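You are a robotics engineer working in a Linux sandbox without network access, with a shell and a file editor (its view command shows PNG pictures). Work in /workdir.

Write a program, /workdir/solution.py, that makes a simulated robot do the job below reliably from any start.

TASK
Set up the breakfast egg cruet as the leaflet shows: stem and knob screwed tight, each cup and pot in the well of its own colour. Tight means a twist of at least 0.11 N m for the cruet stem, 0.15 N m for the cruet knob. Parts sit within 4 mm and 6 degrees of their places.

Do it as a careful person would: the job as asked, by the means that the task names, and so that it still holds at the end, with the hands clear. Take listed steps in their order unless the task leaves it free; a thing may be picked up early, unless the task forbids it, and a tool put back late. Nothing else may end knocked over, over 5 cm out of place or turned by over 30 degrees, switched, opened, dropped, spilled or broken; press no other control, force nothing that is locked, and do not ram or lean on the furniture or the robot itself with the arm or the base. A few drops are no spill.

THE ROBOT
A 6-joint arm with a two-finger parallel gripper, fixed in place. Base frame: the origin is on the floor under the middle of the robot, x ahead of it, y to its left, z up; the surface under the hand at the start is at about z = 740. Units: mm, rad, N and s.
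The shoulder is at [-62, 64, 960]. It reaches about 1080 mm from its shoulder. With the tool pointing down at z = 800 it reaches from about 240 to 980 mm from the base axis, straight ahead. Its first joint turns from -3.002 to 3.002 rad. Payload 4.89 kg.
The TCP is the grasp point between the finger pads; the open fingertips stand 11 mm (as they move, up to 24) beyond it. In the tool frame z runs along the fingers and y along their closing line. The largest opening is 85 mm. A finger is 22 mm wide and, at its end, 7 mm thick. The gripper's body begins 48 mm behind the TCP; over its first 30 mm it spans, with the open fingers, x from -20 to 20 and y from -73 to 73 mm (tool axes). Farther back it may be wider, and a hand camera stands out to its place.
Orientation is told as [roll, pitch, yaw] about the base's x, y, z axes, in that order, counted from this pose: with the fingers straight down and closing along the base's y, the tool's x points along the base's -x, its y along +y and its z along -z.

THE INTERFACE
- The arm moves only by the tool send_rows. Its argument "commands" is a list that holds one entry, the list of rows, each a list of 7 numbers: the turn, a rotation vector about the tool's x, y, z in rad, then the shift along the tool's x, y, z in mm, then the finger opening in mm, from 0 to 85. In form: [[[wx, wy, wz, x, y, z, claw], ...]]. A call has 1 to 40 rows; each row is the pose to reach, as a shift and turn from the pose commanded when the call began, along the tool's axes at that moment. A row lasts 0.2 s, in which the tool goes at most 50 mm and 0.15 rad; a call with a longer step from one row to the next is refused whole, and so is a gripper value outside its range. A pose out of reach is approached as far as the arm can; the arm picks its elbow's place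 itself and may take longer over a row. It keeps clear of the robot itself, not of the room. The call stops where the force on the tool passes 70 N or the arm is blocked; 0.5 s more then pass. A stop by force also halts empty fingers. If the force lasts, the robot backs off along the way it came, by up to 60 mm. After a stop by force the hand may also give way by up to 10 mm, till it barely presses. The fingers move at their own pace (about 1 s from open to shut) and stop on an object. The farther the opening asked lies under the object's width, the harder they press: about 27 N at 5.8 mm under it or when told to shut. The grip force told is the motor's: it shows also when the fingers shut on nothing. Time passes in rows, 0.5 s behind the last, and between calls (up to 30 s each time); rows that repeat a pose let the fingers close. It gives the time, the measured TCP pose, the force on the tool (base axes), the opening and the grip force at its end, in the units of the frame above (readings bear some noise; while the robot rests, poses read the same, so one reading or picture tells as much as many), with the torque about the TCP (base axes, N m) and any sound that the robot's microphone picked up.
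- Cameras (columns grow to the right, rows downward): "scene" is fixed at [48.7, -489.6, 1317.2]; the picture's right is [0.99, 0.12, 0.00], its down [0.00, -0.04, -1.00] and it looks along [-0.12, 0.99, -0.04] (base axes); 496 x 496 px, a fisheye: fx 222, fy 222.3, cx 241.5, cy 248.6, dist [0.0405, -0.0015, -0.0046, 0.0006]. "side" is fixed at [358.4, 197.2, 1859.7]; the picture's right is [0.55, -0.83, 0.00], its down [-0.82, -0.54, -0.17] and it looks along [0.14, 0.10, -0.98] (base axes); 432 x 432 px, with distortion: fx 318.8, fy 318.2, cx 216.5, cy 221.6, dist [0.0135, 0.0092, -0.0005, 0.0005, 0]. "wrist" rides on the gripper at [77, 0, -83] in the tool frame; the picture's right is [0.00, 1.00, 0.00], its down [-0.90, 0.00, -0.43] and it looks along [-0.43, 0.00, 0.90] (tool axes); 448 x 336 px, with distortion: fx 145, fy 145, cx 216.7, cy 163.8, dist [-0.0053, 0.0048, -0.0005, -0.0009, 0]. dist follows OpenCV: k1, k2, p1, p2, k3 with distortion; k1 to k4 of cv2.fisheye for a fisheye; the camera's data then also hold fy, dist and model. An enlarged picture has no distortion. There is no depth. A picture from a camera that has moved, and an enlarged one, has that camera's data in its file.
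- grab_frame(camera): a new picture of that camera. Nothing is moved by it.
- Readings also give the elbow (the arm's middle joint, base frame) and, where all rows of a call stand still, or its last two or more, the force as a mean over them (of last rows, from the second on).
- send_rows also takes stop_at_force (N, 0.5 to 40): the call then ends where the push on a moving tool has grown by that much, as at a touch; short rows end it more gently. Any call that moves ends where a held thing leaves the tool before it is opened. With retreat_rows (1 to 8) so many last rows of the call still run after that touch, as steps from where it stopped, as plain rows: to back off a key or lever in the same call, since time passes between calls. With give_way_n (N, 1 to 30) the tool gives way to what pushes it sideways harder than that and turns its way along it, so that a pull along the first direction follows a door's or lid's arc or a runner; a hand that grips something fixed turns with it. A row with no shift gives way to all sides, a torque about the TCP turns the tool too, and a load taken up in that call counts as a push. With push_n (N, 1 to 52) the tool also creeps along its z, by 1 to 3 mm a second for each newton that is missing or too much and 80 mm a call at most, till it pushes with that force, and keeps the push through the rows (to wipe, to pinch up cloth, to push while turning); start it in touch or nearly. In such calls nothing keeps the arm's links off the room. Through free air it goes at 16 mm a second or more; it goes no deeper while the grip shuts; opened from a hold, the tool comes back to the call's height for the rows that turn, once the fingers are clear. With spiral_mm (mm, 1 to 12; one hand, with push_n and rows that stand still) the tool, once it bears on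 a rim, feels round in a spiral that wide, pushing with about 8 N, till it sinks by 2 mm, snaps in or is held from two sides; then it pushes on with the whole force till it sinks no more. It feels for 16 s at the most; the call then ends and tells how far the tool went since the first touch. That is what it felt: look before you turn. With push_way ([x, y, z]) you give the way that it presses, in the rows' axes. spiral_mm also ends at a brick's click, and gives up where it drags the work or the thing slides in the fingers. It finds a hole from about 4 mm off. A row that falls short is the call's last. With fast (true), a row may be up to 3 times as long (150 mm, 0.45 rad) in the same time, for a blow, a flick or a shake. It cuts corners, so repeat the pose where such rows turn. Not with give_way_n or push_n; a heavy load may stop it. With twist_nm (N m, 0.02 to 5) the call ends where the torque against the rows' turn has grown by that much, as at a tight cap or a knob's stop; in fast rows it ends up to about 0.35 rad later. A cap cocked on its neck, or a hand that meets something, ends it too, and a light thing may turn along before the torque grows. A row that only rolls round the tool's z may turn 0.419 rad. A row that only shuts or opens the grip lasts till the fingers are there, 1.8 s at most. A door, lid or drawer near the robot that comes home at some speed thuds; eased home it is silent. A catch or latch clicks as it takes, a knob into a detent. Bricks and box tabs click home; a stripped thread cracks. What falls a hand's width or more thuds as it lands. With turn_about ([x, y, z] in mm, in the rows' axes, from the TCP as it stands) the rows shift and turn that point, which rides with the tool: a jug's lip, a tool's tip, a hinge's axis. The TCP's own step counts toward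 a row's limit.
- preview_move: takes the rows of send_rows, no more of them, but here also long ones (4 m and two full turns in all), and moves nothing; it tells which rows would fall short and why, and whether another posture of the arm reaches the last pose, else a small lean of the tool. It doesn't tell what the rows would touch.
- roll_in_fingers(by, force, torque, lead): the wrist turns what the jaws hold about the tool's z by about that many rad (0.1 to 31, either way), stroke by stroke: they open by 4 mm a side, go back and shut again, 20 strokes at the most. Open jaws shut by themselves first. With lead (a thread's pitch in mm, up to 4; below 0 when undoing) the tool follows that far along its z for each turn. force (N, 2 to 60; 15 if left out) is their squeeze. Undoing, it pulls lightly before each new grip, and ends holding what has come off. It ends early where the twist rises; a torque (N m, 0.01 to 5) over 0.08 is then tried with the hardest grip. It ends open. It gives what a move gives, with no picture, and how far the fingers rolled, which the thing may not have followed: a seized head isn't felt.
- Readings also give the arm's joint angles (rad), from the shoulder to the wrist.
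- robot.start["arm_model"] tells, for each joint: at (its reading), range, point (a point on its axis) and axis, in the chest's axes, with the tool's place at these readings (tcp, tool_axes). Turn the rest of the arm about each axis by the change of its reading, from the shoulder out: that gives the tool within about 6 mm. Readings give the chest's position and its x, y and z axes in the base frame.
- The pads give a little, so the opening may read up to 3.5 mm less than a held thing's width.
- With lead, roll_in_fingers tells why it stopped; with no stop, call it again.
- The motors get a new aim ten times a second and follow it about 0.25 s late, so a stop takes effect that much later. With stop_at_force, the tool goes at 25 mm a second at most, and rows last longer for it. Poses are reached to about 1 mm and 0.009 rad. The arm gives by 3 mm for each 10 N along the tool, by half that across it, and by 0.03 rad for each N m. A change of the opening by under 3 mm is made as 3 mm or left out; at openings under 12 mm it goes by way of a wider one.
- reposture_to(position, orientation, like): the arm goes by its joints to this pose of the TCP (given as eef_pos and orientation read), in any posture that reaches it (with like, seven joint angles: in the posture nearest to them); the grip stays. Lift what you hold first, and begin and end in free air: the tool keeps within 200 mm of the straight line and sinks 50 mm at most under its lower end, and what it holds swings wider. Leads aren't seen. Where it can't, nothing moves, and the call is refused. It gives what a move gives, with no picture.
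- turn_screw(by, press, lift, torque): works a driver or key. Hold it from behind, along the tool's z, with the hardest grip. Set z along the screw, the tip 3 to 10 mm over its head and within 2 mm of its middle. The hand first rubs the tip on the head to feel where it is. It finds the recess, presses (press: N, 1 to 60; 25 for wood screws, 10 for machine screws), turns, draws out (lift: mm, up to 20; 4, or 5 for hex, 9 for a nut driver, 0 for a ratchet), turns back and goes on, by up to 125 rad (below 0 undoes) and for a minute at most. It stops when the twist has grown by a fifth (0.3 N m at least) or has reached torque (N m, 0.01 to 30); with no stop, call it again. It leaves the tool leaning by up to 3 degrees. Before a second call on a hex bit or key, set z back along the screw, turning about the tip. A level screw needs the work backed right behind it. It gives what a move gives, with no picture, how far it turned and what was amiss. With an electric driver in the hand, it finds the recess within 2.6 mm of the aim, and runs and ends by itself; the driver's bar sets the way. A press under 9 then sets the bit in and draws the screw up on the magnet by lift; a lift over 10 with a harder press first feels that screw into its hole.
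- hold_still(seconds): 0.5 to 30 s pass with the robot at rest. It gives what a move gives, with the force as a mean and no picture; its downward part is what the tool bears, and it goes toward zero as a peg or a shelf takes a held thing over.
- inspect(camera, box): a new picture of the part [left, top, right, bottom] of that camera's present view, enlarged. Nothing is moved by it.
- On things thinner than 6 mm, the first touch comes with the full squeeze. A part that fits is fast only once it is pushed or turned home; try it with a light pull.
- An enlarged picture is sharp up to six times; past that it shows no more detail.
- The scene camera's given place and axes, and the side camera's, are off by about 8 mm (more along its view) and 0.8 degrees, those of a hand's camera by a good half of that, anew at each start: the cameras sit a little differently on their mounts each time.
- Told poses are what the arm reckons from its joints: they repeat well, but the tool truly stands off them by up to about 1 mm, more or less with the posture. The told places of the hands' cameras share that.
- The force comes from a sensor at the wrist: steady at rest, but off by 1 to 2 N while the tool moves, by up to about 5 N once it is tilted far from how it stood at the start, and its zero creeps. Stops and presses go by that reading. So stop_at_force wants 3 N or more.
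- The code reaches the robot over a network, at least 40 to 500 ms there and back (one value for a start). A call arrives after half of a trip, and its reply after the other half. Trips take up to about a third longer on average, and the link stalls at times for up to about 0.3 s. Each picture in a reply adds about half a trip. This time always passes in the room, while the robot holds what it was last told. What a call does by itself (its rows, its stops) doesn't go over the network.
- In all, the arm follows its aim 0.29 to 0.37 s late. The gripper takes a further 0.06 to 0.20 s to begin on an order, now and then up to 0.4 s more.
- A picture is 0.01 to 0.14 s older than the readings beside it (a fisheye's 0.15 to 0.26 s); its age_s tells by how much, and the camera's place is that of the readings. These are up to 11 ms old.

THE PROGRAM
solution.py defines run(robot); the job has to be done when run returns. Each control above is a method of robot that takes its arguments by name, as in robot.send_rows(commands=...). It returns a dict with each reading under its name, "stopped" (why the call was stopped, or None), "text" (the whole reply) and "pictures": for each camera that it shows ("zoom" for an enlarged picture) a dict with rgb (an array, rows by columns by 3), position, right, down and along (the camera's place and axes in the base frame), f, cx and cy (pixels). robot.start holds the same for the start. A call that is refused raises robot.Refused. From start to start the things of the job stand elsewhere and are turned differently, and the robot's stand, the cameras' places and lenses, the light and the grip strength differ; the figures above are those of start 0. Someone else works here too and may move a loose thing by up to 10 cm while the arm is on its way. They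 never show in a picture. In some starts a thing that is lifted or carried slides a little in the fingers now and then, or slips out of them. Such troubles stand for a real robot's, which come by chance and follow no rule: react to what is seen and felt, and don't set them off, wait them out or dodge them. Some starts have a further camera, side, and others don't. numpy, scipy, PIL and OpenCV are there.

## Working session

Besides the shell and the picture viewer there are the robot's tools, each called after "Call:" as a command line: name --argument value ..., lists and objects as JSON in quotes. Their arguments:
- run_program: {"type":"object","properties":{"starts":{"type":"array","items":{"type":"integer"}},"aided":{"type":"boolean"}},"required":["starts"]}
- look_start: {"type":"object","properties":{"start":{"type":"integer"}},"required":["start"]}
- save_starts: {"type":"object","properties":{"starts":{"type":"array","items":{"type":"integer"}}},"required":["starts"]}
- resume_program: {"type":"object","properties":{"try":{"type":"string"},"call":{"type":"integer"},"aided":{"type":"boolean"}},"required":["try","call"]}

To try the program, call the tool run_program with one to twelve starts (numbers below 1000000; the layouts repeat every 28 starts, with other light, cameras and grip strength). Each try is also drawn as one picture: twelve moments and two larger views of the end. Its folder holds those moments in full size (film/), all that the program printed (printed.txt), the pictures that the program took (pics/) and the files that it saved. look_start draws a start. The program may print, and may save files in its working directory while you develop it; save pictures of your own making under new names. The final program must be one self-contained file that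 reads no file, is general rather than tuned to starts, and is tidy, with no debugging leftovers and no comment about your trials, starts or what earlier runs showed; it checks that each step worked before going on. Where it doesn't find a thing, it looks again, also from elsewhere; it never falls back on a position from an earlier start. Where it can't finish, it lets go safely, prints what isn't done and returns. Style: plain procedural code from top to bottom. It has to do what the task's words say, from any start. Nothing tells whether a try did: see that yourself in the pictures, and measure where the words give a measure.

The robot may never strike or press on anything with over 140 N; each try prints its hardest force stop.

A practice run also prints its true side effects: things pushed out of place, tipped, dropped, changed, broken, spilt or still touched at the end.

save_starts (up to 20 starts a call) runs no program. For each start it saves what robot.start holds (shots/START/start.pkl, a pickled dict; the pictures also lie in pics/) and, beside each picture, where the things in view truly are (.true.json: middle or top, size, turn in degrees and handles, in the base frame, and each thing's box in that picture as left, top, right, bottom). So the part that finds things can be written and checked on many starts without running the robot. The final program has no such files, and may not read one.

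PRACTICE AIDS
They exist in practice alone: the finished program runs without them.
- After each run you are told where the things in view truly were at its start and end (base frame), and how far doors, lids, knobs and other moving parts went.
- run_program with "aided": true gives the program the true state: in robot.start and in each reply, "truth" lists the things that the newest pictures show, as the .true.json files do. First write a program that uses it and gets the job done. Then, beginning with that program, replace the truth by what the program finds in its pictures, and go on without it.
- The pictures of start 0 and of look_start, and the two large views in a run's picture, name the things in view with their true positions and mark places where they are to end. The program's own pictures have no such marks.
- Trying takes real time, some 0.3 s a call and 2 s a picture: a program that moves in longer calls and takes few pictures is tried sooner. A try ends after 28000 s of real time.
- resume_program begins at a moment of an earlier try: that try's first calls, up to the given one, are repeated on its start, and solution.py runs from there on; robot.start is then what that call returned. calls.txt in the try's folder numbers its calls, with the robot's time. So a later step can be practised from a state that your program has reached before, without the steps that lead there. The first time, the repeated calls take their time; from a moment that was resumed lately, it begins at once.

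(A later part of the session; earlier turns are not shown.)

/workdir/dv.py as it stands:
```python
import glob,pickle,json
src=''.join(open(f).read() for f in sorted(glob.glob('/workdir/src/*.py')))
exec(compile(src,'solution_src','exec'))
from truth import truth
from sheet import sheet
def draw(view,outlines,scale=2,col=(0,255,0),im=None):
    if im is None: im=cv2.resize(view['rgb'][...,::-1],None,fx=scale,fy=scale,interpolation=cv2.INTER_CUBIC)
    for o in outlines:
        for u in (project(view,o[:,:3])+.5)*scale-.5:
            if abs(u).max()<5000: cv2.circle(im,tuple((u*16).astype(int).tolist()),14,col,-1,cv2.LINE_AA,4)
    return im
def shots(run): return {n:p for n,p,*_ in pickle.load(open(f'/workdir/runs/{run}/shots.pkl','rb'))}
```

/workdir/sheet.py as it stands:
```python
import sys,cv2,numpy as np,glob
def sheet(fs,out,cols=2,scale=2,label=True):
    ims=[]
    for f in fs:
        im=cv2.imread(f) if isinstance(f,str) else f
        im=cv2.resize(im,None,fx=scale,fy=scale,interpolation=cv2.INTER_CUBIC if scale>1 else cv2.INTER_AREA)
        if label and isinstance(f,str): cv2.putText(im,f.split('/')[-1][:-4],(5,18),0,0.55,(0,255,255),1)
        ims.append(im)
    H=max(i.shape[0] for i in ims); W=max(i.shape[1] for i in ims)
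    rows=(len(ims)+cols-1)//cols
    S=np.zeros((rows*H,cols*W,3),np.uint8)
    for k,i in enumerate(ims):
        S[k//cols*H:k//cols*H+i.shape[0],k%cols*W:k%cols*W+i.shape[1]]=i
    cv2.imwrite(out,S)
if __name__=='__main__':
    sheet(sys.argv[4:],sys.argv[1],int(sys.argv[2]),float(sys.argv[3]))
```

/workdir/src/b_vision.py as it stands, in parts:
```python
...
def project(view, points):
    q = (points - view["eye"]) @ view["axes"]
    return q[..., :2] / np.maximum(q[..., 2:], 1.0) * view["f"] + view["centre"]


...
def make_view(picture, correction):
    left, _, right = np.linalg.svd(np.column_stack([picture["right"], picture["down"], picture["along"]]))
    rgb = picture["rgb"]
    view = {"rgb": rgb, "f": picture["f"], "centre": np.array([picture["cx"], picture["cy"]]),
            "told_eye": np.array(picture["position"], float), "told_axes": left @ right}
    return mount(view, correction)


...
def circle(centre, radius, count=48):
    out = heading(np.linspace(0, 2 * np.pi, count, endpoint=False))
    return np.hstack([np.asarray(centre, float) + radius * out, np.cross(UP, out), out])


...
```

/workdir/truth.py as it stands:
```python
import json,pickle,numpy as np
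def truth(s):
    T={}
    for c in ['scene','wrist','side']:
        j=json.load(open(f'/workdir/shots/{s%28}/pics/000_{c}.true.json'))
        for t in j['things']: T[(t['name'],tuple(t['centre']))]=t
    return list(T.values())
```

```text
truly, at the start (base frame, mm): cruet base middle [580.0, 331.0, 755.0], turned -46.0 degrees; spoon ring middle [691.0, 454.0, 750.0], turned 54.0 degrees; red egg cup middle [601.0, 514.0, 763.0], turned 2.0 degrees; boiled egg middle [1045.0, 222.0, 768.0], turned -73.0 degrees; egg spoon middle [443.0, 725.0, 812.0], turned -51.0 degrees; yellow egg cup middle [559.0, 786.0, 763.0], turned 46.0 degrees; boiled egg middle [803.0, -105.0, 768.0], turned -88.0 degrees; egg spoon middle [477.0, 684.0, 812.0], turned -51.0 degrees; green egg cup middle [362.0, 621.0, 763.0], turned -42.0 degrees; boiled egg middle [982.0, 181.0, 768.0], turned 89.0 degrees; egg spoon middle [512.0, 642.0, 812.0], turned -51.0 degrees; blue egg cup middle [240.0, 465.0, 763.0], turned 138.0 degrees; boiled egg middle [801.0, 343.0, 768.0], turned -122.0 degrees; egg spoon middle [546.0, 600.0, 812.0], turned -51.0 degrees; salt pot middle [306.0, 783.0, 770.0], turned -142.0 degrees; pepper pot middle [320.0, 407.0, 770.0], turned -3.0 degrees
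truly, at the end (base frame, mm): cruet base middle [580.0, 331.0, 755.0], turned -46.0 degrees; spoon ring middle [691.0, 454.0, 750.0], turned 54.0 degrees; red egg cup middle [601.0, 514.0, 763.0], turned 2.0 degrees; boiled egg middle [1045.0, 222.0, 768.0], turned -73.0 degrees; egg spoon middle [443.0, 725.0, 812.0], turned -51.0 degrees; yellow egg cup middle [559.0, 786.0, 763.0], turned 46.0 degrees; boiled egg middle [803.0, -105.0, 768.0], turned -88.0 degrees; egg spoon middle [477.0, 684.0, 812.0], turned -51.0 degrees; green egg cup middle [362.0, 621.0, 763.0], turned -42.0 degrees; boiled egg middle [982.0, 181.0, 768.0], turned 89.0 degrees; egg spoon middle [512.0, 642.0, 812.0], turned -51.0 degrees; blue egg cup middle [240.0, 465.0, 763.0], turned 138.0 degrees; boiled egg middle [801.0, 343.0, 768.0], turned -122.0 degrees; egg spoon middle [546.0, 600.0, 812.0], turned -51.0 degrees; salt pot middle [306.0, 783.0, 770.0], turned -142.0 degrees; pepper pot middle [320.0, 407.0, 770.0], turned -3.0 degrees
1.7 [-0.2 -0.3  0.2  0.   0. ] [0.991, -0.215, 0.0, 1.742, 1.529, 1.571, 0.991] None
4.5 [ 0.446  0.382 -0.3    0.002 -0.002] [0.981, -0.26, 0.0, 1.859, 1.841, 1.522, -0.199] None
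8.0 [-0.956 -0.17  -1.1   -0.002  0.003] [0.354, 0.375, 0.0, 1.492, 1.871, 1.566, -0.162] None
11.6 [ 0.824 -0.41   0.3    0.002 -0.002] [0.398, 0.318, 0.0, 1.567, 1.878, 1.574, -1.723] None
13.5 [ 0.036  1.085 -0.2    0.    -0.003] [0.424, 0.469, 0.0, 1.749, 2.222, 1.573, -1.695] None
17.1 [-0.183 -0.804  0.2   -0.006  0.002] [0.358, 0.55, 0.0, 1.616, 2.169, 1.569, -0.155] None
20.6 [ 0.246  0.318  0.2    0.001 -0.002] [0.274, 0.459, 0.0, 1.766, 2.229, 1.569, 1.354] None
22.6 [ 0.597  0.279  0.     0.002 -0.   ] [0.298, 0.309, 0.0, 1.581, 1.887, 1.573, 1.379] None
24.7 [-0.4    0.1   -0.1   -0.005 -0.   ] [0.3, 0.26, 0.0, 1.255, 1.515, 1.573, 0.785] None
27.2 [ 1.037e+00 -6.250e-01 -7.000e-01  8.000e-03  1.000e-03] [-0.396, -0.312, 0.0, 1.857, 1.684, 1.513, -0.368] None
30.0 [ 0.817 -1.196 -0.4   -0.004 -0.005] [-0.295, 0.361, 0.0, 1.185, 1.738, 1.534, -0.206] None
32.8 [-1.156  0.048  0.4   -0.003  0.003] [0.143, 0.361, 0.0, 1.183, 1.744, 1.541, -0.169] None
36.4 [ 0.121 -1.126  0.5    0.     0.   ] [0.574, 0.396, 0.0, 1.134, 1.73, 1.545, -0.141] None
39.1 [-0.784 -0.508  0.7    0.003  0.006] [1.002, 0.447, 0.0, 1.063, 1.714, 1.546, -0.119] None
42.8 [-0.054  0.969  0.5    0.     0.   ] [0.867, -0.223, 0.0, 1.792, 1.716, 1.536, -0.199] None
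45.3 [ 1.10e-02 -4.14e-01  1.40e+00  1.00e-03 -2.00e-03] [0.229, -0.347, 0.0, 1.911, 1.803, 1.503, -0.283] None

start 7: the program ran to its end; ended at 40 s after 38 calls; force stops 0; side effects: none; picture: runs/010_start7/film.png
truly, at the start (base frame, mm): cruet base middle [541.0, 211.0, 755.0], turned -134.0 degrees; spoon ring middle [846.0, 276.0, 750.0], turned -34.0 degrees; red egg cup middle [525.0, 423.0, 763.0], turned 116.0 degrees; boiled egg middle [690.0, -2.0, 768.0], turned 161.0 degrees; egg spoon middle [366.0, 638.0, 812.0], turned -24.0 degrees; yellow egg cup middle [394.0, 339.0, 763.0], turned -42.0 degrees; boiled egg middle [600.0, 35.0, 768.0], turned -72.0 degrees; egg spoon middle [416.0, 616.0, 812.0], turned -24.0 degrees; green egg cup middle [240.0, 469.0, 763.0], turned -131.0 degrees; boiled egg middle [777.0, 357.0, 768.0], turned 175.0 degrees; egg spoon middle [465.0, 594.0, 812.0], turned -24.0 degrees; blue egg cup middle [335.0, 443.0, 763.0], turned -24.0 degrees; boiled egg middle [835.0, 54.0, 768.0], turned -34.0 degrees; egg spoon middle [514.0, 572.0, 812.0], turned -24.0 degrees; salt pot middle [309.0, 561.0, 770.0], turned 139.0 degrees; pepper pot middle [426.0, 471.0, 770.0], turned 49.0 degrees
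truly, at the end (base frame, mm): cruet base middle [541.0, 211.0, 755.0], turned -134.0 degrees; spoon ring middle [846.0, 276.0, 750.0], turned -34.0 degrees; red egg cup middle [525.0, 423.0, 763.0], turned 116.0 degrees; boiled egg middle [690.0, -2.0, 768.0], turned 161.0 degrees; egg spoon middle [366.0, 638.0, 812.0], turned -24.0 degrees; yellow egg cup middle [394.0, 339.0, 763.0], turned -42.0 degrees; boiled egg middle [600.0, 35.0, 768.0], turned -72.0 degrees; egg spoon middle [416.0, 616.0, 812.0], turned -24.0 degrees; green egg cup middle [240.0, 469.0, 763.0], turned -131.0 degrees; boiled egg middle [777.0, 357.0, 768.0], turned 175.0 degrees; egg spoon middle [465.0, 594.0, 812.0], turned -24.0 degrees; blue egg cup middle [335.0, 443.0, 763.0], turned -24.0 degrees; boiled egg middle [835.0, 54.0, 768.0], turned -34.0 degrees; egg spoon middle [514.0, 572.0, 812.0], turned -24.0 degrees; salt pot middle [309.0, 561.0, 770.0], turned 139.0 degrees; pepper pot middle [426.0, 471.0, 770.0], turned 49.0 degrees
1.7 [-0.4  0.1  0.3  0.   0. ] [-0.283, -0.298, 0.0, 1.803, 1.504, 1.571, -0.283] None
3.0 [ 0.16  -0.819 -0.8   -0.002  0.   ] [-0.316, -0.374, 0.0, 1.932, 1.791, 1.478, -0.361] None
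5.4 [-0.549  0.299  0.1    0.005 -0.002] [0.168, 0.169, 0.0, 1.759, 1.925, 1.569, -0.209] None
8.9 [ 0.412  0.481 -0.5    0.    -0.003] [0.215, 0.101, 0.0, 1.84, 1.946, 1.573, -1.756] None
10.7 [-0.532 -0.329 -0.2   -0.002 -0.   ] [0.243, 0.291, 0.0, 2.021, 2.306, 1.571, -1.728] None
14.2 [ 0.076 -0.651 -0.1   -0.002  0.   ] [0.171, 0.374, 0.0, 1.901, 2.274, 1.571, -0.197] None
17.6 [ 0.48   0.284  0.1    0.001 -0.002] [0.068, 0.281, 0.0, 2.037, 2.325, 1.567, 1.295] None
19.5 [-0.28   0.956  0.1    0.001  0.004] [0.101, 0.099, 0.0, 1.838, 1.932, 1.576, 1.328] None
21.5 [-0.5   -0.1    0.1   -0.005  0.002] [0.098, 0.03, 0.0, 1.524, 1.559, 1.567, 0.731] None
23.9 [ 1.495 -0.75   1.2    0.002 -0.003] [-0.559, -0.305, 0.0, 1.847, 1.679, 1.52, -0.379] None
26.4 [-0.41   0.877 -0.1    0.002 -0.003] [-0.454, 0.361, 0.0, 1.183, 1.737, 1.531, -0.223] None
29.0 [ 0.098 -0.081  0.7   -0.    -0.001] [-0.019, 0.36, 0.0, 1.185, 1.738, 1.531, -0.187] None
31.7 [ 0.224  0.282 -0.3    0.003  0.004] [0.419, 0.38, 0.0, 1.159, 1.742, 1.545, -0.154] None
34.3 [ 0.447  0.284  1.    -0.008 -0.003] [0.845, 0.433, 0.0, 1.079, 1.707, 1.543, -0.115] None
36.9 [ 1.922 -0.733 -1.4    0.003  0.009] [0.7, -0.25, 0.0, 1.819, 1.724, 1.536, -0.222] None
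39.2 [ 1.09e-01 -3.13e-01  1.50e+00  5.00e-03 -1.00e-03] [0.056, -0.36, 0.0, 1.918, 1.798, 1.494, -0.312] None

start 8: the program ran to its end; ended at 50 s after 38 calls; force stops 0; side effects: none; picture: runs/010_start8/film.png
truly, at the start (base frame, mm): cruet base middle [612.0, 347.0, 755.0], turned 40.0 degrees; spoon ring middle [1048.0, 336.0, 750.0], turned -57.0 degrees; red egg cup middle [387.0, 775.0, 763.0], turned -39.0 degrees; boiled egg middle [696.0, 202.0, 768.0], turned -26.0 degrees; egg spoon middle [498.0, 782.0, 812.0], turned -45.0 degrees; yellow egg cup middle [640.0, 814.0, 763.0], turned -77.0 degrees; boiled egg middle [985.0, 210.0, 768.0], turned 131.0 degrees; egg spoon middle [536.0, 744.0, 812.0], turned -45.0 degrees; green egg cup middle [569.0, 516.0, 763.0], turned 77.0 degrees; boiled egg middle [1091.0, 240.0, 768.0], turned 166.0 degrees; egg spoon middle [574.0, 706.0, 812.0], turned -45.0 degrees; blue egg cup middle [382.0, 522.0, 763.0], turned 71.0 degrees; boiled egg middle [706.0, 91.0, 768.0], turned -167.0 degrees; egg spoon middle [612.0, 668.0, 812.0], turned -45.0 degrees; salt pot middle [286.0, 799.0, 770.0], turned -122.0 degrees; pepper pot middle [435.0, 592.0, 770.0], turned -174.0 degrees
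truly, at the end (base frame, mm): cruet base middle [612.0, 347.0, 755.0], turned 40.0 degrees; spoon ring middle [1048.0, 336.0, 750.0], turned -57.0 degrees; red egg cup middle [387.0, 775.0, 763.0], turned -39.0 degrees; boiled egg middle [696.0, 202.0, 768.0], turned -26.0 degrees; egg spoon middle [498.0, 782.0, 812.0], turned -45.0 degrees; yellow egg cup middle [640.0, 814.0, 763.0], turned -77.0 degrees; boiled egg middle [985.0, 210.0, 768.0], turned 131.0 degrees; egg spoon middle [536.0, 744.0, 812.0], turned -45.0 degrees; green egg cup middle [569.0, 516.0, 763.0], turned 77.0 degrees; boiled egg middle [1091.0, 240.0, 768.0], turned 166.0 degrees; egg spoon middle [574.0, 706.0, 812.0], turned -45.0 degrees; blue egg cup middle [382.0, 522.0, 763.0], turned 71.0 degrees; boiled egg middle [706.0, 91.0, 768.0], turned -167.0 degrees; egg spoon middle [612.0, 668.0, 812.0], turned -45.0 degrees; salt pot middle [286.0, 799.0, 770.0], turned -122.0 degrees; pepper pot middle [435.0, 592.0, 770.0], turned -174.0 degrees
1.6 [-0.1    0.2   -0.2    0.002  0.   ] [0.251, 0.162, 0.0, 1.377, 1.539, 1.571, 0.25] None
3.6 [-0.13   0.094 -0.3   -0.002  0.003] [0.141, -0.356, 0.0, 1.923, 1.81, 1.501, -0.291] None
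6.9 [-0.797 -0.197 -0.7   -0.003 -0.005] [0.361, 0.463, 0.0, 1.361, 1.819, 1.571, -0.152] None
10.8 [0.453 0.446 0.7   0.003 0.002] [0.4, 0.394, 0.0, 1.461, 1.857, 1.569, -1.719] None
13.2 [ 0.129 -0.381 -0.7    0.001  0.002] [0.422, 0.538, 0.0, 1.641, 2.18, 1.569, -1.695] None
17.1 [ 0.054 -0.495  0.6   -0.003 -0.002] [0.363, 0.623, 0.0, 1.491, 2.112, 1.571, -0.15] None
21.0 [-0.043 -0.123  0.1   -0.002  0.002] [0.284, 0.531, 0.0, 1.651, 2.183, 1.573, 1.372] None
23.3 [ 0.271  0.218 -0.2   -0.002  0.002] [0.309, 0.387, 0.0, 1.471, 1.861, 1.573, 1.395] None
25.8 [-0.1  0.2  0.1  0.  -0. ] [0.309, 0.353, 0.0, 1.131, 1.482, 1.574, 0.792] None
28.8 [ 1.681 -0.885 -1.1    0.004  0.002] [-0.4, -0.311, 0.0, 1.857, 1.686, 1.511, -0.367] None
32.1 [ 0.093  0.619 -0.3    0.002 -0.001] [-0.297, 0.358, 0.0, 1.189, 1.74, 1.532, -0.209] None
35.4 [ 0.282  0.364  0.5   -0.002  0.006] [0.138, 0.363, 0.0, 1.183, 1.747, 1.534, -0.173] None
38.8 [-0.874 -0.026  0.7   -0.001 -0.004] [0.572, 0.398, 0.0, 1.129, 1.721, 1.541, -0.138] None
42.2 [ 0.209 -0.578  0.1   -0.003 -0.001] [0.998, 0.45, 0.0, 1.058, 1.705, 1.552, -0.113] None
45.5 [ 1.272 -0.684 -0.3    0.008  0.003] [0.859, -0.229, 0.0, 1.799, 1.721, 1.536, -0.211] None
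48.7 [-0.252 -0.549  0.5    0.002 -0.001] [0.223, -0.349, 0.0, 1.915, 1.805, 1.499, -0.286] None

start 9: the program ran to its end; ended at 41 s after 38 calls; force stops 0; side effects: none; picture: runs/010_start9/film.png
truly, at the start (base frame, mm): cruet base middle [431.0, 333.0, 755.0], turned -30.0 degrees; spoon ring middle [815.0, 363.0, 750.0], turned -65.0 degrees; red egg cup middle [215.0, 729.0, 763.0], turned -178.0 degrees; boiled egg middle [622.0, 387.0, 768.0], turned 34.0 degrees; egg spoon middle [331.0, 747.0, 812.0], turned -45.0 degrees; yellow egg cup middle [409.0, 816.0, 763.0], turned 8.0 degrees; boiled egg middle [790.0, 92.0, 768.0], turned -147.0 degrees; egg spoon middle [369.0, 709.0, 812.0], turned -45.0 degrees; green egg cup middle [340.0, 557.0, 763.0], turned -37.0 degrees; boiled egg middle [874.0, 259.0, 768.0], turned 51.0 degrees; egg spoon middle [407.0, 671.0, 812.0], turned -45.0 degrees; blue egg cup middle [541.0, 496.0, 763.0], turned 171.0 degrees; boiled egg middle [560.0, 46.0, 768.0], turned 124.0 degrees; egg spoon middle [446.0, 633.0, 812.0], turned -45.0 degrees; salt pot middle [56.0, 609.0, 770.0], turned 136.0 degrees; pepper pot middle [264.0, 526.0, 770.0], turned -175.0 degrees
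truly, at the end (base frame, mm): cruet base middle [431.0, 333.0, 755.0], turned -30.0 degrees; spoon ring middle [815.0, 363.0, 750.0], turned -65.0 degrees; red egg cup middle [215.0, 729.0, 763.0], turned -178.0 degrees; boiled egg middle [622.0, 387.0, 768.0], turned 34.0 degrees; egg spoon middle [331.0, 747.0, 812.0], turned -45.0 degrees; yellow egg cup middle [409.0, 816.0, 763.0], turned 8.0 degrees; boiled egg middle [790.0, 92.0, 768.0], turned -147.0 degrees; egg spoon middle [369.0, 709.0, 812.0], turned -45.0 degrees; green egg cup middle [340.0, 557.0, 763.0], turned -37.0 degrees; boiled egg middle [874.0, 259.0, 768.0], turned 51.0 degrees; egg spoon middle [407.0, 671.0, 812.0], turned -45.0 degrees; blue egg cup middle [541.0, 496.0, 763.0], turned 171.0 degrees; boiled egg middle [560.0, 46.0, 768.0], turned 124.0 degrees; egg spoon middle [446.0, 633.0, 812.0], turned -45.0 degrees; salt pot middle [56.0, 609.0, 770.0], turned 136.0 degrees; pepper pot middle [264.0, 526.0, 770.0], turned -175.0 degrees
1.5 [ 0.2  0.   0.3 -0.  -0. ] [1.155, -0.204, 0.0, 1.735, 1.531, 1.571, 1.157] None
4.5 [-0.104  0.012 -0.5   -0.001  0.   ] [1.147, -0.239, 0.0, 1.843, 1.848, 1.522, -0.183] None
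7.4 [ 1.06  -0.442  1.7    0.003  0.002] [0.471, 0.106, 0.0, 1.827, 1.936, 1.576, -0.188] None
10.9 [-0.173  0.506 -0.2   -0.001  0.003] [0.52, 0.042, 0.0, 1.902, 1.943, 1.569, -1.737] None
12.7 [-0.259 -0.291  0.2   -0.003  0.003] [0.55, 0.239, 0.0, 2.094, 2.332, 1.567, -1.707] None
16.1 [ 0.19   0.287  0.2    0.003 -0.005] [0.478, 0.323, 0.0, 1.974, 2.293, 1.576, -0.182] None
19.6 [-0.061 -0.002  0.4   -0.002  0.002] [0.368, 0.223, 0.0, 2.114, 2.342, 1.571, 1.311] None
21.5 [-0.241 -0.035 -0.2    0.     0.002] [0.398, 0.028, 0.0, 1.916, 1.948, 1.571, 1.34] None
23.6 [ 0.1   -0.1   -0.3   -0.004 -0.   ] [0.4, -0.031, 0.0, 1.585, 1.552, 1.574, 0.745] None
25.7 [ 1.387 -0.555 -1.7    0.005  0.004] [-0.237, -0.311, 0.0, 1.859, 1.689, 1.513, -0.344] None
28.2 [-0.23  -0.221 -0.4    0.001 -0.006] [-0.143, 0.358, 0.0, 1.187, 1.735, 1.532, -0.201] None
30.8 [ 0.567  0.983 -0.6   -0.003 -0.003] [0.297, 0.377, 0.0, 1.162, 1.735, 1.545, -0.155] None
33.4 [-0.505 -0.379  0.9   -0.001  0.003] [0.724, 0.412, 0.0, 1.112, 1.724, 1.545, -0.129] None
35.9 [-0.396 -0.481  0.4    0.003  0.001] [1.145, 0.471, 0.0, 1.025, 1.696, 1.546, -0.113] None
38.5 [ 0.373 -0.226 -0.4    0.001  0.005] [1.019, -0.206, 0.0, 1.784, 1.73, 1.545, -0.187] None
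40.8 [ 0.064 -0.57  -0.1   -0.003 -0.004] [0.391, -0.333, 0.0, 1.906, 1.81, 1.506, -0.258] None

start 10: the program ran to its end; ended at 45 s after 38 calls; force stops 0; side effects: none; picture: runs/010_start10/film.png
truly, at the start (base frame, mm): cruet base middle [699.0, 366.0, 755.0], turned -44.0 degrees; spoon ring middle [1083.0, 295.0, 750.0], turned 26.0 degrees; red egg cup middle [765.0, 505.0, 763.0], turned -138.0 degrees; boiled egg middle [713.0, 79.0, 768.0], turned -168.0 degrees; egg spoon middle [462.0, 695.0, 812.0], turned -30.0 degrees; yellow egg cup middle [521.0, 276.0, 763.0], turned 20.0 degrees; boiled egg middle [1075.0, 100.0, 768.0], turned -162.0 degrees; egg spoon middle [508.0, 668.0, 812.0], turned -30.0 degrees; green egg cup middle [690.0, 570.0, 763.0], turned -112.0 degrees; boiled egg middle [778.0, 5.0, 768.0], turned 89.0 degrees; egg spoon middle [555.0, 641.0, 812.0], turned -30.0 degrees; blue egg cup middle [380.0, 730.0, 763.0], turned -118.0 degrees; boiled egg middle [856.0, 395.0, 768.0], turned -144.0 degrees; egg spoon middle [602.0, 614.0, 812.0], turned -30.0 degrees; salt pot middle [612.0, 711.0, 770.0], turned -104.0 degrees; pepper pot middle [420.0, 461.0, 770.0], turned -14.0 degrees
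truly, at the end (base frame, mm): cruet base middle [699.0, 366.0, 755.0], turned -44.0 degrees; spoon ring middle [1083.0, 295.0, 750.0], turned 26.0 degrees; red egg cup middle [765.0, 505.0, 763.0], turned -138.0 degrees; boiled egg middle [713.0, 79.0, 768.0], turned -168.0 degrees; egg spoon middle [462.0, 695.0, 812.0], turned -30.0 degrees; yellow egg cup middle [521.0, 276.0, 763.0], turned 20.0 degrees; boiled egg middle [1075.0, 100.0, 768.0], turned -162.0 degrees; egg spoon middle [508.0, 668.0, 812.0], turned -30.0 degrees; green egg cup middle [690.0, 570.0, 763.0], turned -112.0 degrees; boiled egg middle [778.0, 5.0, 768.0], turned 89.0 degrees; egg spoon middle [555.0, 641.0, 812.0], turned -30.0 degrees; blue egg cup middle [380.0, 730.0, 763.0], turned -118.0 degrees; boiled egg middle [856.0, 395.0, 768.0], turned -144.0 degrees; egg spoon middle [602.0, 614.0, 812.0], turned -30.0 degrees; salt pot middle [612.0, 711.0, 770.0], turned -104.0 degrees; pepper pot middle [420.0, 461.0, 770.0], turned -14.0 degrees
1.4 [-0.2    0.2    0.2    0.003 -0.002] [-0.241, -0.023, 0.0, 1.574, 1.552, 1.571, -0.244] None
2.8 [-1.33e-01  5.25e-01 -1.30e+00  1.00e-03  2.00e-03] [-0.349, -0.375, 0.0, 1.934, 1.796, 1.48, -0.367] None
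6.4 [ 1.123 -0.516  1.5   -0.005 -0.004] [0.342, 0.679, 0.0, 1.012, 1.688, 1.571, -0.134] None
10.1 [-0.114 -0.46  -0.4    0.004  0.002] [0.377, 0.595, 0.0, 1.155, 1.754, 1.569, -1.709] None
12.1 [ 0.229 -0.239  0.6    0.002  0.002] [0.398, 0.71, 0.0, 1.337, 2.051, 1.569, -1.686] None
15.8 [ 0.134  0.126 -0.4   -0.005 -0.002] [0.347, 0.813, 0.0, 1.152, 1.963, 1.574, -0.131] None
19.4 [-0.001 -0.142  0.3    0.004 -0.002] [0.274, 0.702, 0.0, 1.354, 2.059, 1.569, 1.388] None
21.5 [ 0.566  0.272 -0.1   -0.    -0.002] [0.297, 0.595, 0.0, 1.154, 1.745, 1.571, 1.414] None
23.9 [0.2   0.4   0.2   0.003 0.   ] [0.297, 0.604, 0.0, 0.754, 1.354, 1.573, 0.812] None
26.9 [-2.002e+00  1.046e+00 -3.000e-01 -2.000e-03  0.000e+00] [-0.436, -0.319, 0.0, 1.861, 1.681, 1.515, -0.363] None
29.7 [ 0.953 -0.394  0.1   -0.002  0.001] [-0.335, 0.36, 0.0, 1.185, 1.74, 1.529, -0.211] None
32.7 [-0.406  0.252 -0.5    0.002 -0.005] [0.103, 0.365, 0.0, 1.18, 1.737, 1.538, -0.178] None
35.5 [ 0.371  0.128 -0.9   -0.006  0.   ] [0.538, 0.394, 0.0, 1.141, 1.733, 1.545, -0.136] None
38.4 [-0.831 -0.929 -0.4    0.003  0.003] [0.963, 0.442, 0.0, 1.072, 1.716, 1.55, -0.119] None
41.3 [ 0.356 -0.684  0.2    0.003  0.003] [0.827, -0.232, 0.0, 1.801, 1.717, 1.539, -0.206] None
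44.0 [-0.735  0.145  0.1   -0.005 -0.004] [0.187, -0.351, 0.0, 1.915, 1.799, 1.499, -0.283] None

start 11: the program ran to its end; ended at 41 s after 38 calls; force stops 0; side effects: none; picture: runs/010_start11/film.png
truly, at the start (base frame, mm): cruet base middle [611.0, 419.0, 755.0], turned -42.0 degrees; spoon ring middle [805.0, 470.0, 750.0], turned 139.0 degrees; red egg cup middle [441.0, 610.0, 763.0], turned 73.0 degrees; boiled egg middle [681.0, 188.0, 768.0], turned -68.0 degrees; egg spoon middle [434.0, 792.0, 812.0], turned -45.0 degrees; yellow egg cup middle [269.0, 561.0, 763.0], turned 40.0 degrees; boiled egg middle [895.0, 140.0, 768.0], turned 164.0 degrees; egg spoon middle [472.0, 753.0, 812.0], turned -45.0 degrees; green egg cup middle [698.0, 539.0, 763.0], turned -35.0 degrees; boiled egg middle [1039.0, 378.0, 768.0], turned -100.0 degrees; egg spoon middle [510.0, 715.0, 812.0], turned -45.0 degrees; blue egg cup middle [428.0, 405.0, 763.0], turned -41.0 degrees; boiled egg middle [938.0, 357.0, 768.0], turned 108.0 degrees; egg spoon middle [549.0, 677.0, 812.0], turned -45.0 degrees; salt pot middle [636.0, 597.0, 770.0], turned -37.0 degrees; pepper pot middle [284.0, 798.0, 770.0], turned -20.0 degrees
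truly, at the end (base frame, mm): cruet base middle [611.0, 419.0, 755.0], turned -42.0 degrees; spoon ring middle [805.0, 470.0, 750.0], turned 139.0 degrees; red egg cup middle [441.0, 610.0, 763.0], turned 73.0 degrees; boiled egg middle [681.0, 188.0, 768.0], turned -68.0 degrees; egg spoon middle [434.0, 792.0, 812.0], turned -45.0 degrees; yellow egg cup middle [269.0, 561.0, 763.0], turned 40.0 degrees; boiled egg middle [895.0, 140.0, 768.0], turned 164.0 degrees; egg spoon middle [472.0, 753.0, 812.0], turned -45.0 degrees; green egg cup middle [698.0, 539.0, 763.0], turned -35.0 degrees; boiled egg middle [1039.0, 378.0, 768.0], turned -100.0 degrees; egg spoon middle [510.0, 715.0, 812.0], turned -45.0 degrees; blue egg cup middle [428.0, 405.0, 763.0], turned -41.0 degrees; boiled egg middle [938.0, 357.0, 768.0], turned 108.0 degrees; egg spoon middle [549.0, 677.0, 812.0], turned -45.0 degrees; salt pot middle [636.0, 597.0, 770.0], turned -37.0 degrees; pepper pot middle [284.0, 798.0, 770.0], turned -20.0 degrees
1.3 [-0.1  0.2  0.1 -0.   0. ] [-0.244, -0.023, 0.0, 1.576, 1.553, 1.571, -0.243] None
2.7 [-0.059  0.055 -0.6   -0.001  0.   ] [-0.354, -0.372, 0.0, 1.93, 1.789, 1.478, -0.367] None
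6.1 [-5.41e-01 -1.67e-01 -1.20e+00 -1.00e-03 -2.00e-03] [0.463, 0.56, 0.0, 1.215, 1.773, 1.573, -0.138] None
9.6 [ 0.782 -0.835  1.     0.004  0.002] [0.497, 0.487, 0.0, 1.323, 1.812, 1.569, -1.707] None
11.5 [-0.177  0.247 -0.8    0.002  0.   ] [0.52, 0.62, 0.0, 1.501, 2.121, 1.569, -1.682] None
15.0 [-0.212 -0.75   0.1   -0.006 -0.007] [0.463, 0.71, 0.0, 1.333, 2.037, 1.569, -0.131] None
18.5 [ 0.445 -0.061  0.5    0.001 -0.   ] [0.389, 0.609, 0.0, 1.515, 2.128, 1.571, 1.388] None
20.4 [-1.137  0.126 -0.2    0.003 -0.   ] [0.412, 0.478, 0.0, 1.339, 1.819, 1.571, 1.408] None
22.5 [-0.2    1.    -0.2   -0.     0.003] [0.415, 0.459, 0.0, 0.983, 1.44, 1.574, 0.815] None
25.3 [-0.673  0.48  -0.7   -0.002 -0.003] [-0.297, -0.314, 0.0, 1.857, 1.681, 1.518, -0.342] None
27.9 [ 0.4   -0.24   1.1    0.003  0.   ] [-0.206, 0.356, 0.0, 1.189, 1.742, 1.529, -0.206] None
30.6 [ 0.521  0.268 -0.7   -0.002  0.006] [0.232, 0.367, 0.0, 1.18, 1.752, 1.541, -0.164] None
33.2 [ 6.06e-01  3.24e-01  1.30e+00 -5.00e-03 -1.00e-03] [0.663, 0.41, 0.0, 1.112, 1.719, 1.541, -0.131] None
35.9 [-0.709 -0.554 -0.1    0.002  0.004] [1.087, 0.459, 0.0, 1.044, 1.707, 1.546, -0.113] None
38.5 [ 0.111 -0.643  1.1    0.003 -0.005] [0.956, -0.211, 0.0, 1.78, 1.71, 1.541, -0.195] None
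40.9 [-0.061 -0.066  0.2   -0.002 -0.002] [0.323, -0.34, 0.0, 1.909, 1.808, 1.503, -0.267] None
```

```bash
cd /workdir; tail -5 runs/010_start2/calls.txt; sed -i "s/        print(S\['r'\]\['time_s'\].*/        if abs(S['pose']-goal)[:3].max()>5: print(goal.round(2),S['r']['text'])/" dev_survey.py; cp dev_survey.py solution.py; cat > t2.py <<'E'
from dv import *
S=pickle.load(open('runs/010_start0/shots.pkl','rb'))
ims=[]
for n,p,pos,ori in S:
    if n!='grip': continue
    v=make_view(p,np.zeros(6)); im=cv2.resize(np.clip((p['rgb'][...,::-1]/255.)**.6*255,0,255).astype(np.uint8),None,fx=2,fy=2,interpolation=cv2.INTER_CUBIC)
    A=Rotation.from_euler('xyz',ori).as_matrix()@np.diag([-1.,1,-1]); print(p['f'],np.linalg.norm(v['eye']-pos))
    ax=1 if abs(ori[2])>1 else 0
    for a in range(-100,121,20):
        for z in range(-240,41,20):
            q=np.zeros(3); q[ax]=a; q[2]=z
            u=project(v,pos+A@q)*2
            cv2.circle(im,tuple(u.astype(int).tolist()),3 if a==0 and z==0 else 1,(0,255,0),-1)
    ims.append(im[:,100:800])
sheet(ims,'v/a.png',2,1)
E
python3 t2.py
```

```text
34 40.2 s inspect
35 40.4 s inspect
36 41.8 s send_rows
37 41.9 s inspect
38 42.1 s inspect
635.5 717.9806752274047
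635.5 718.2849713031729
635.5 718.829534729897
635.5 718.7245717241063
```

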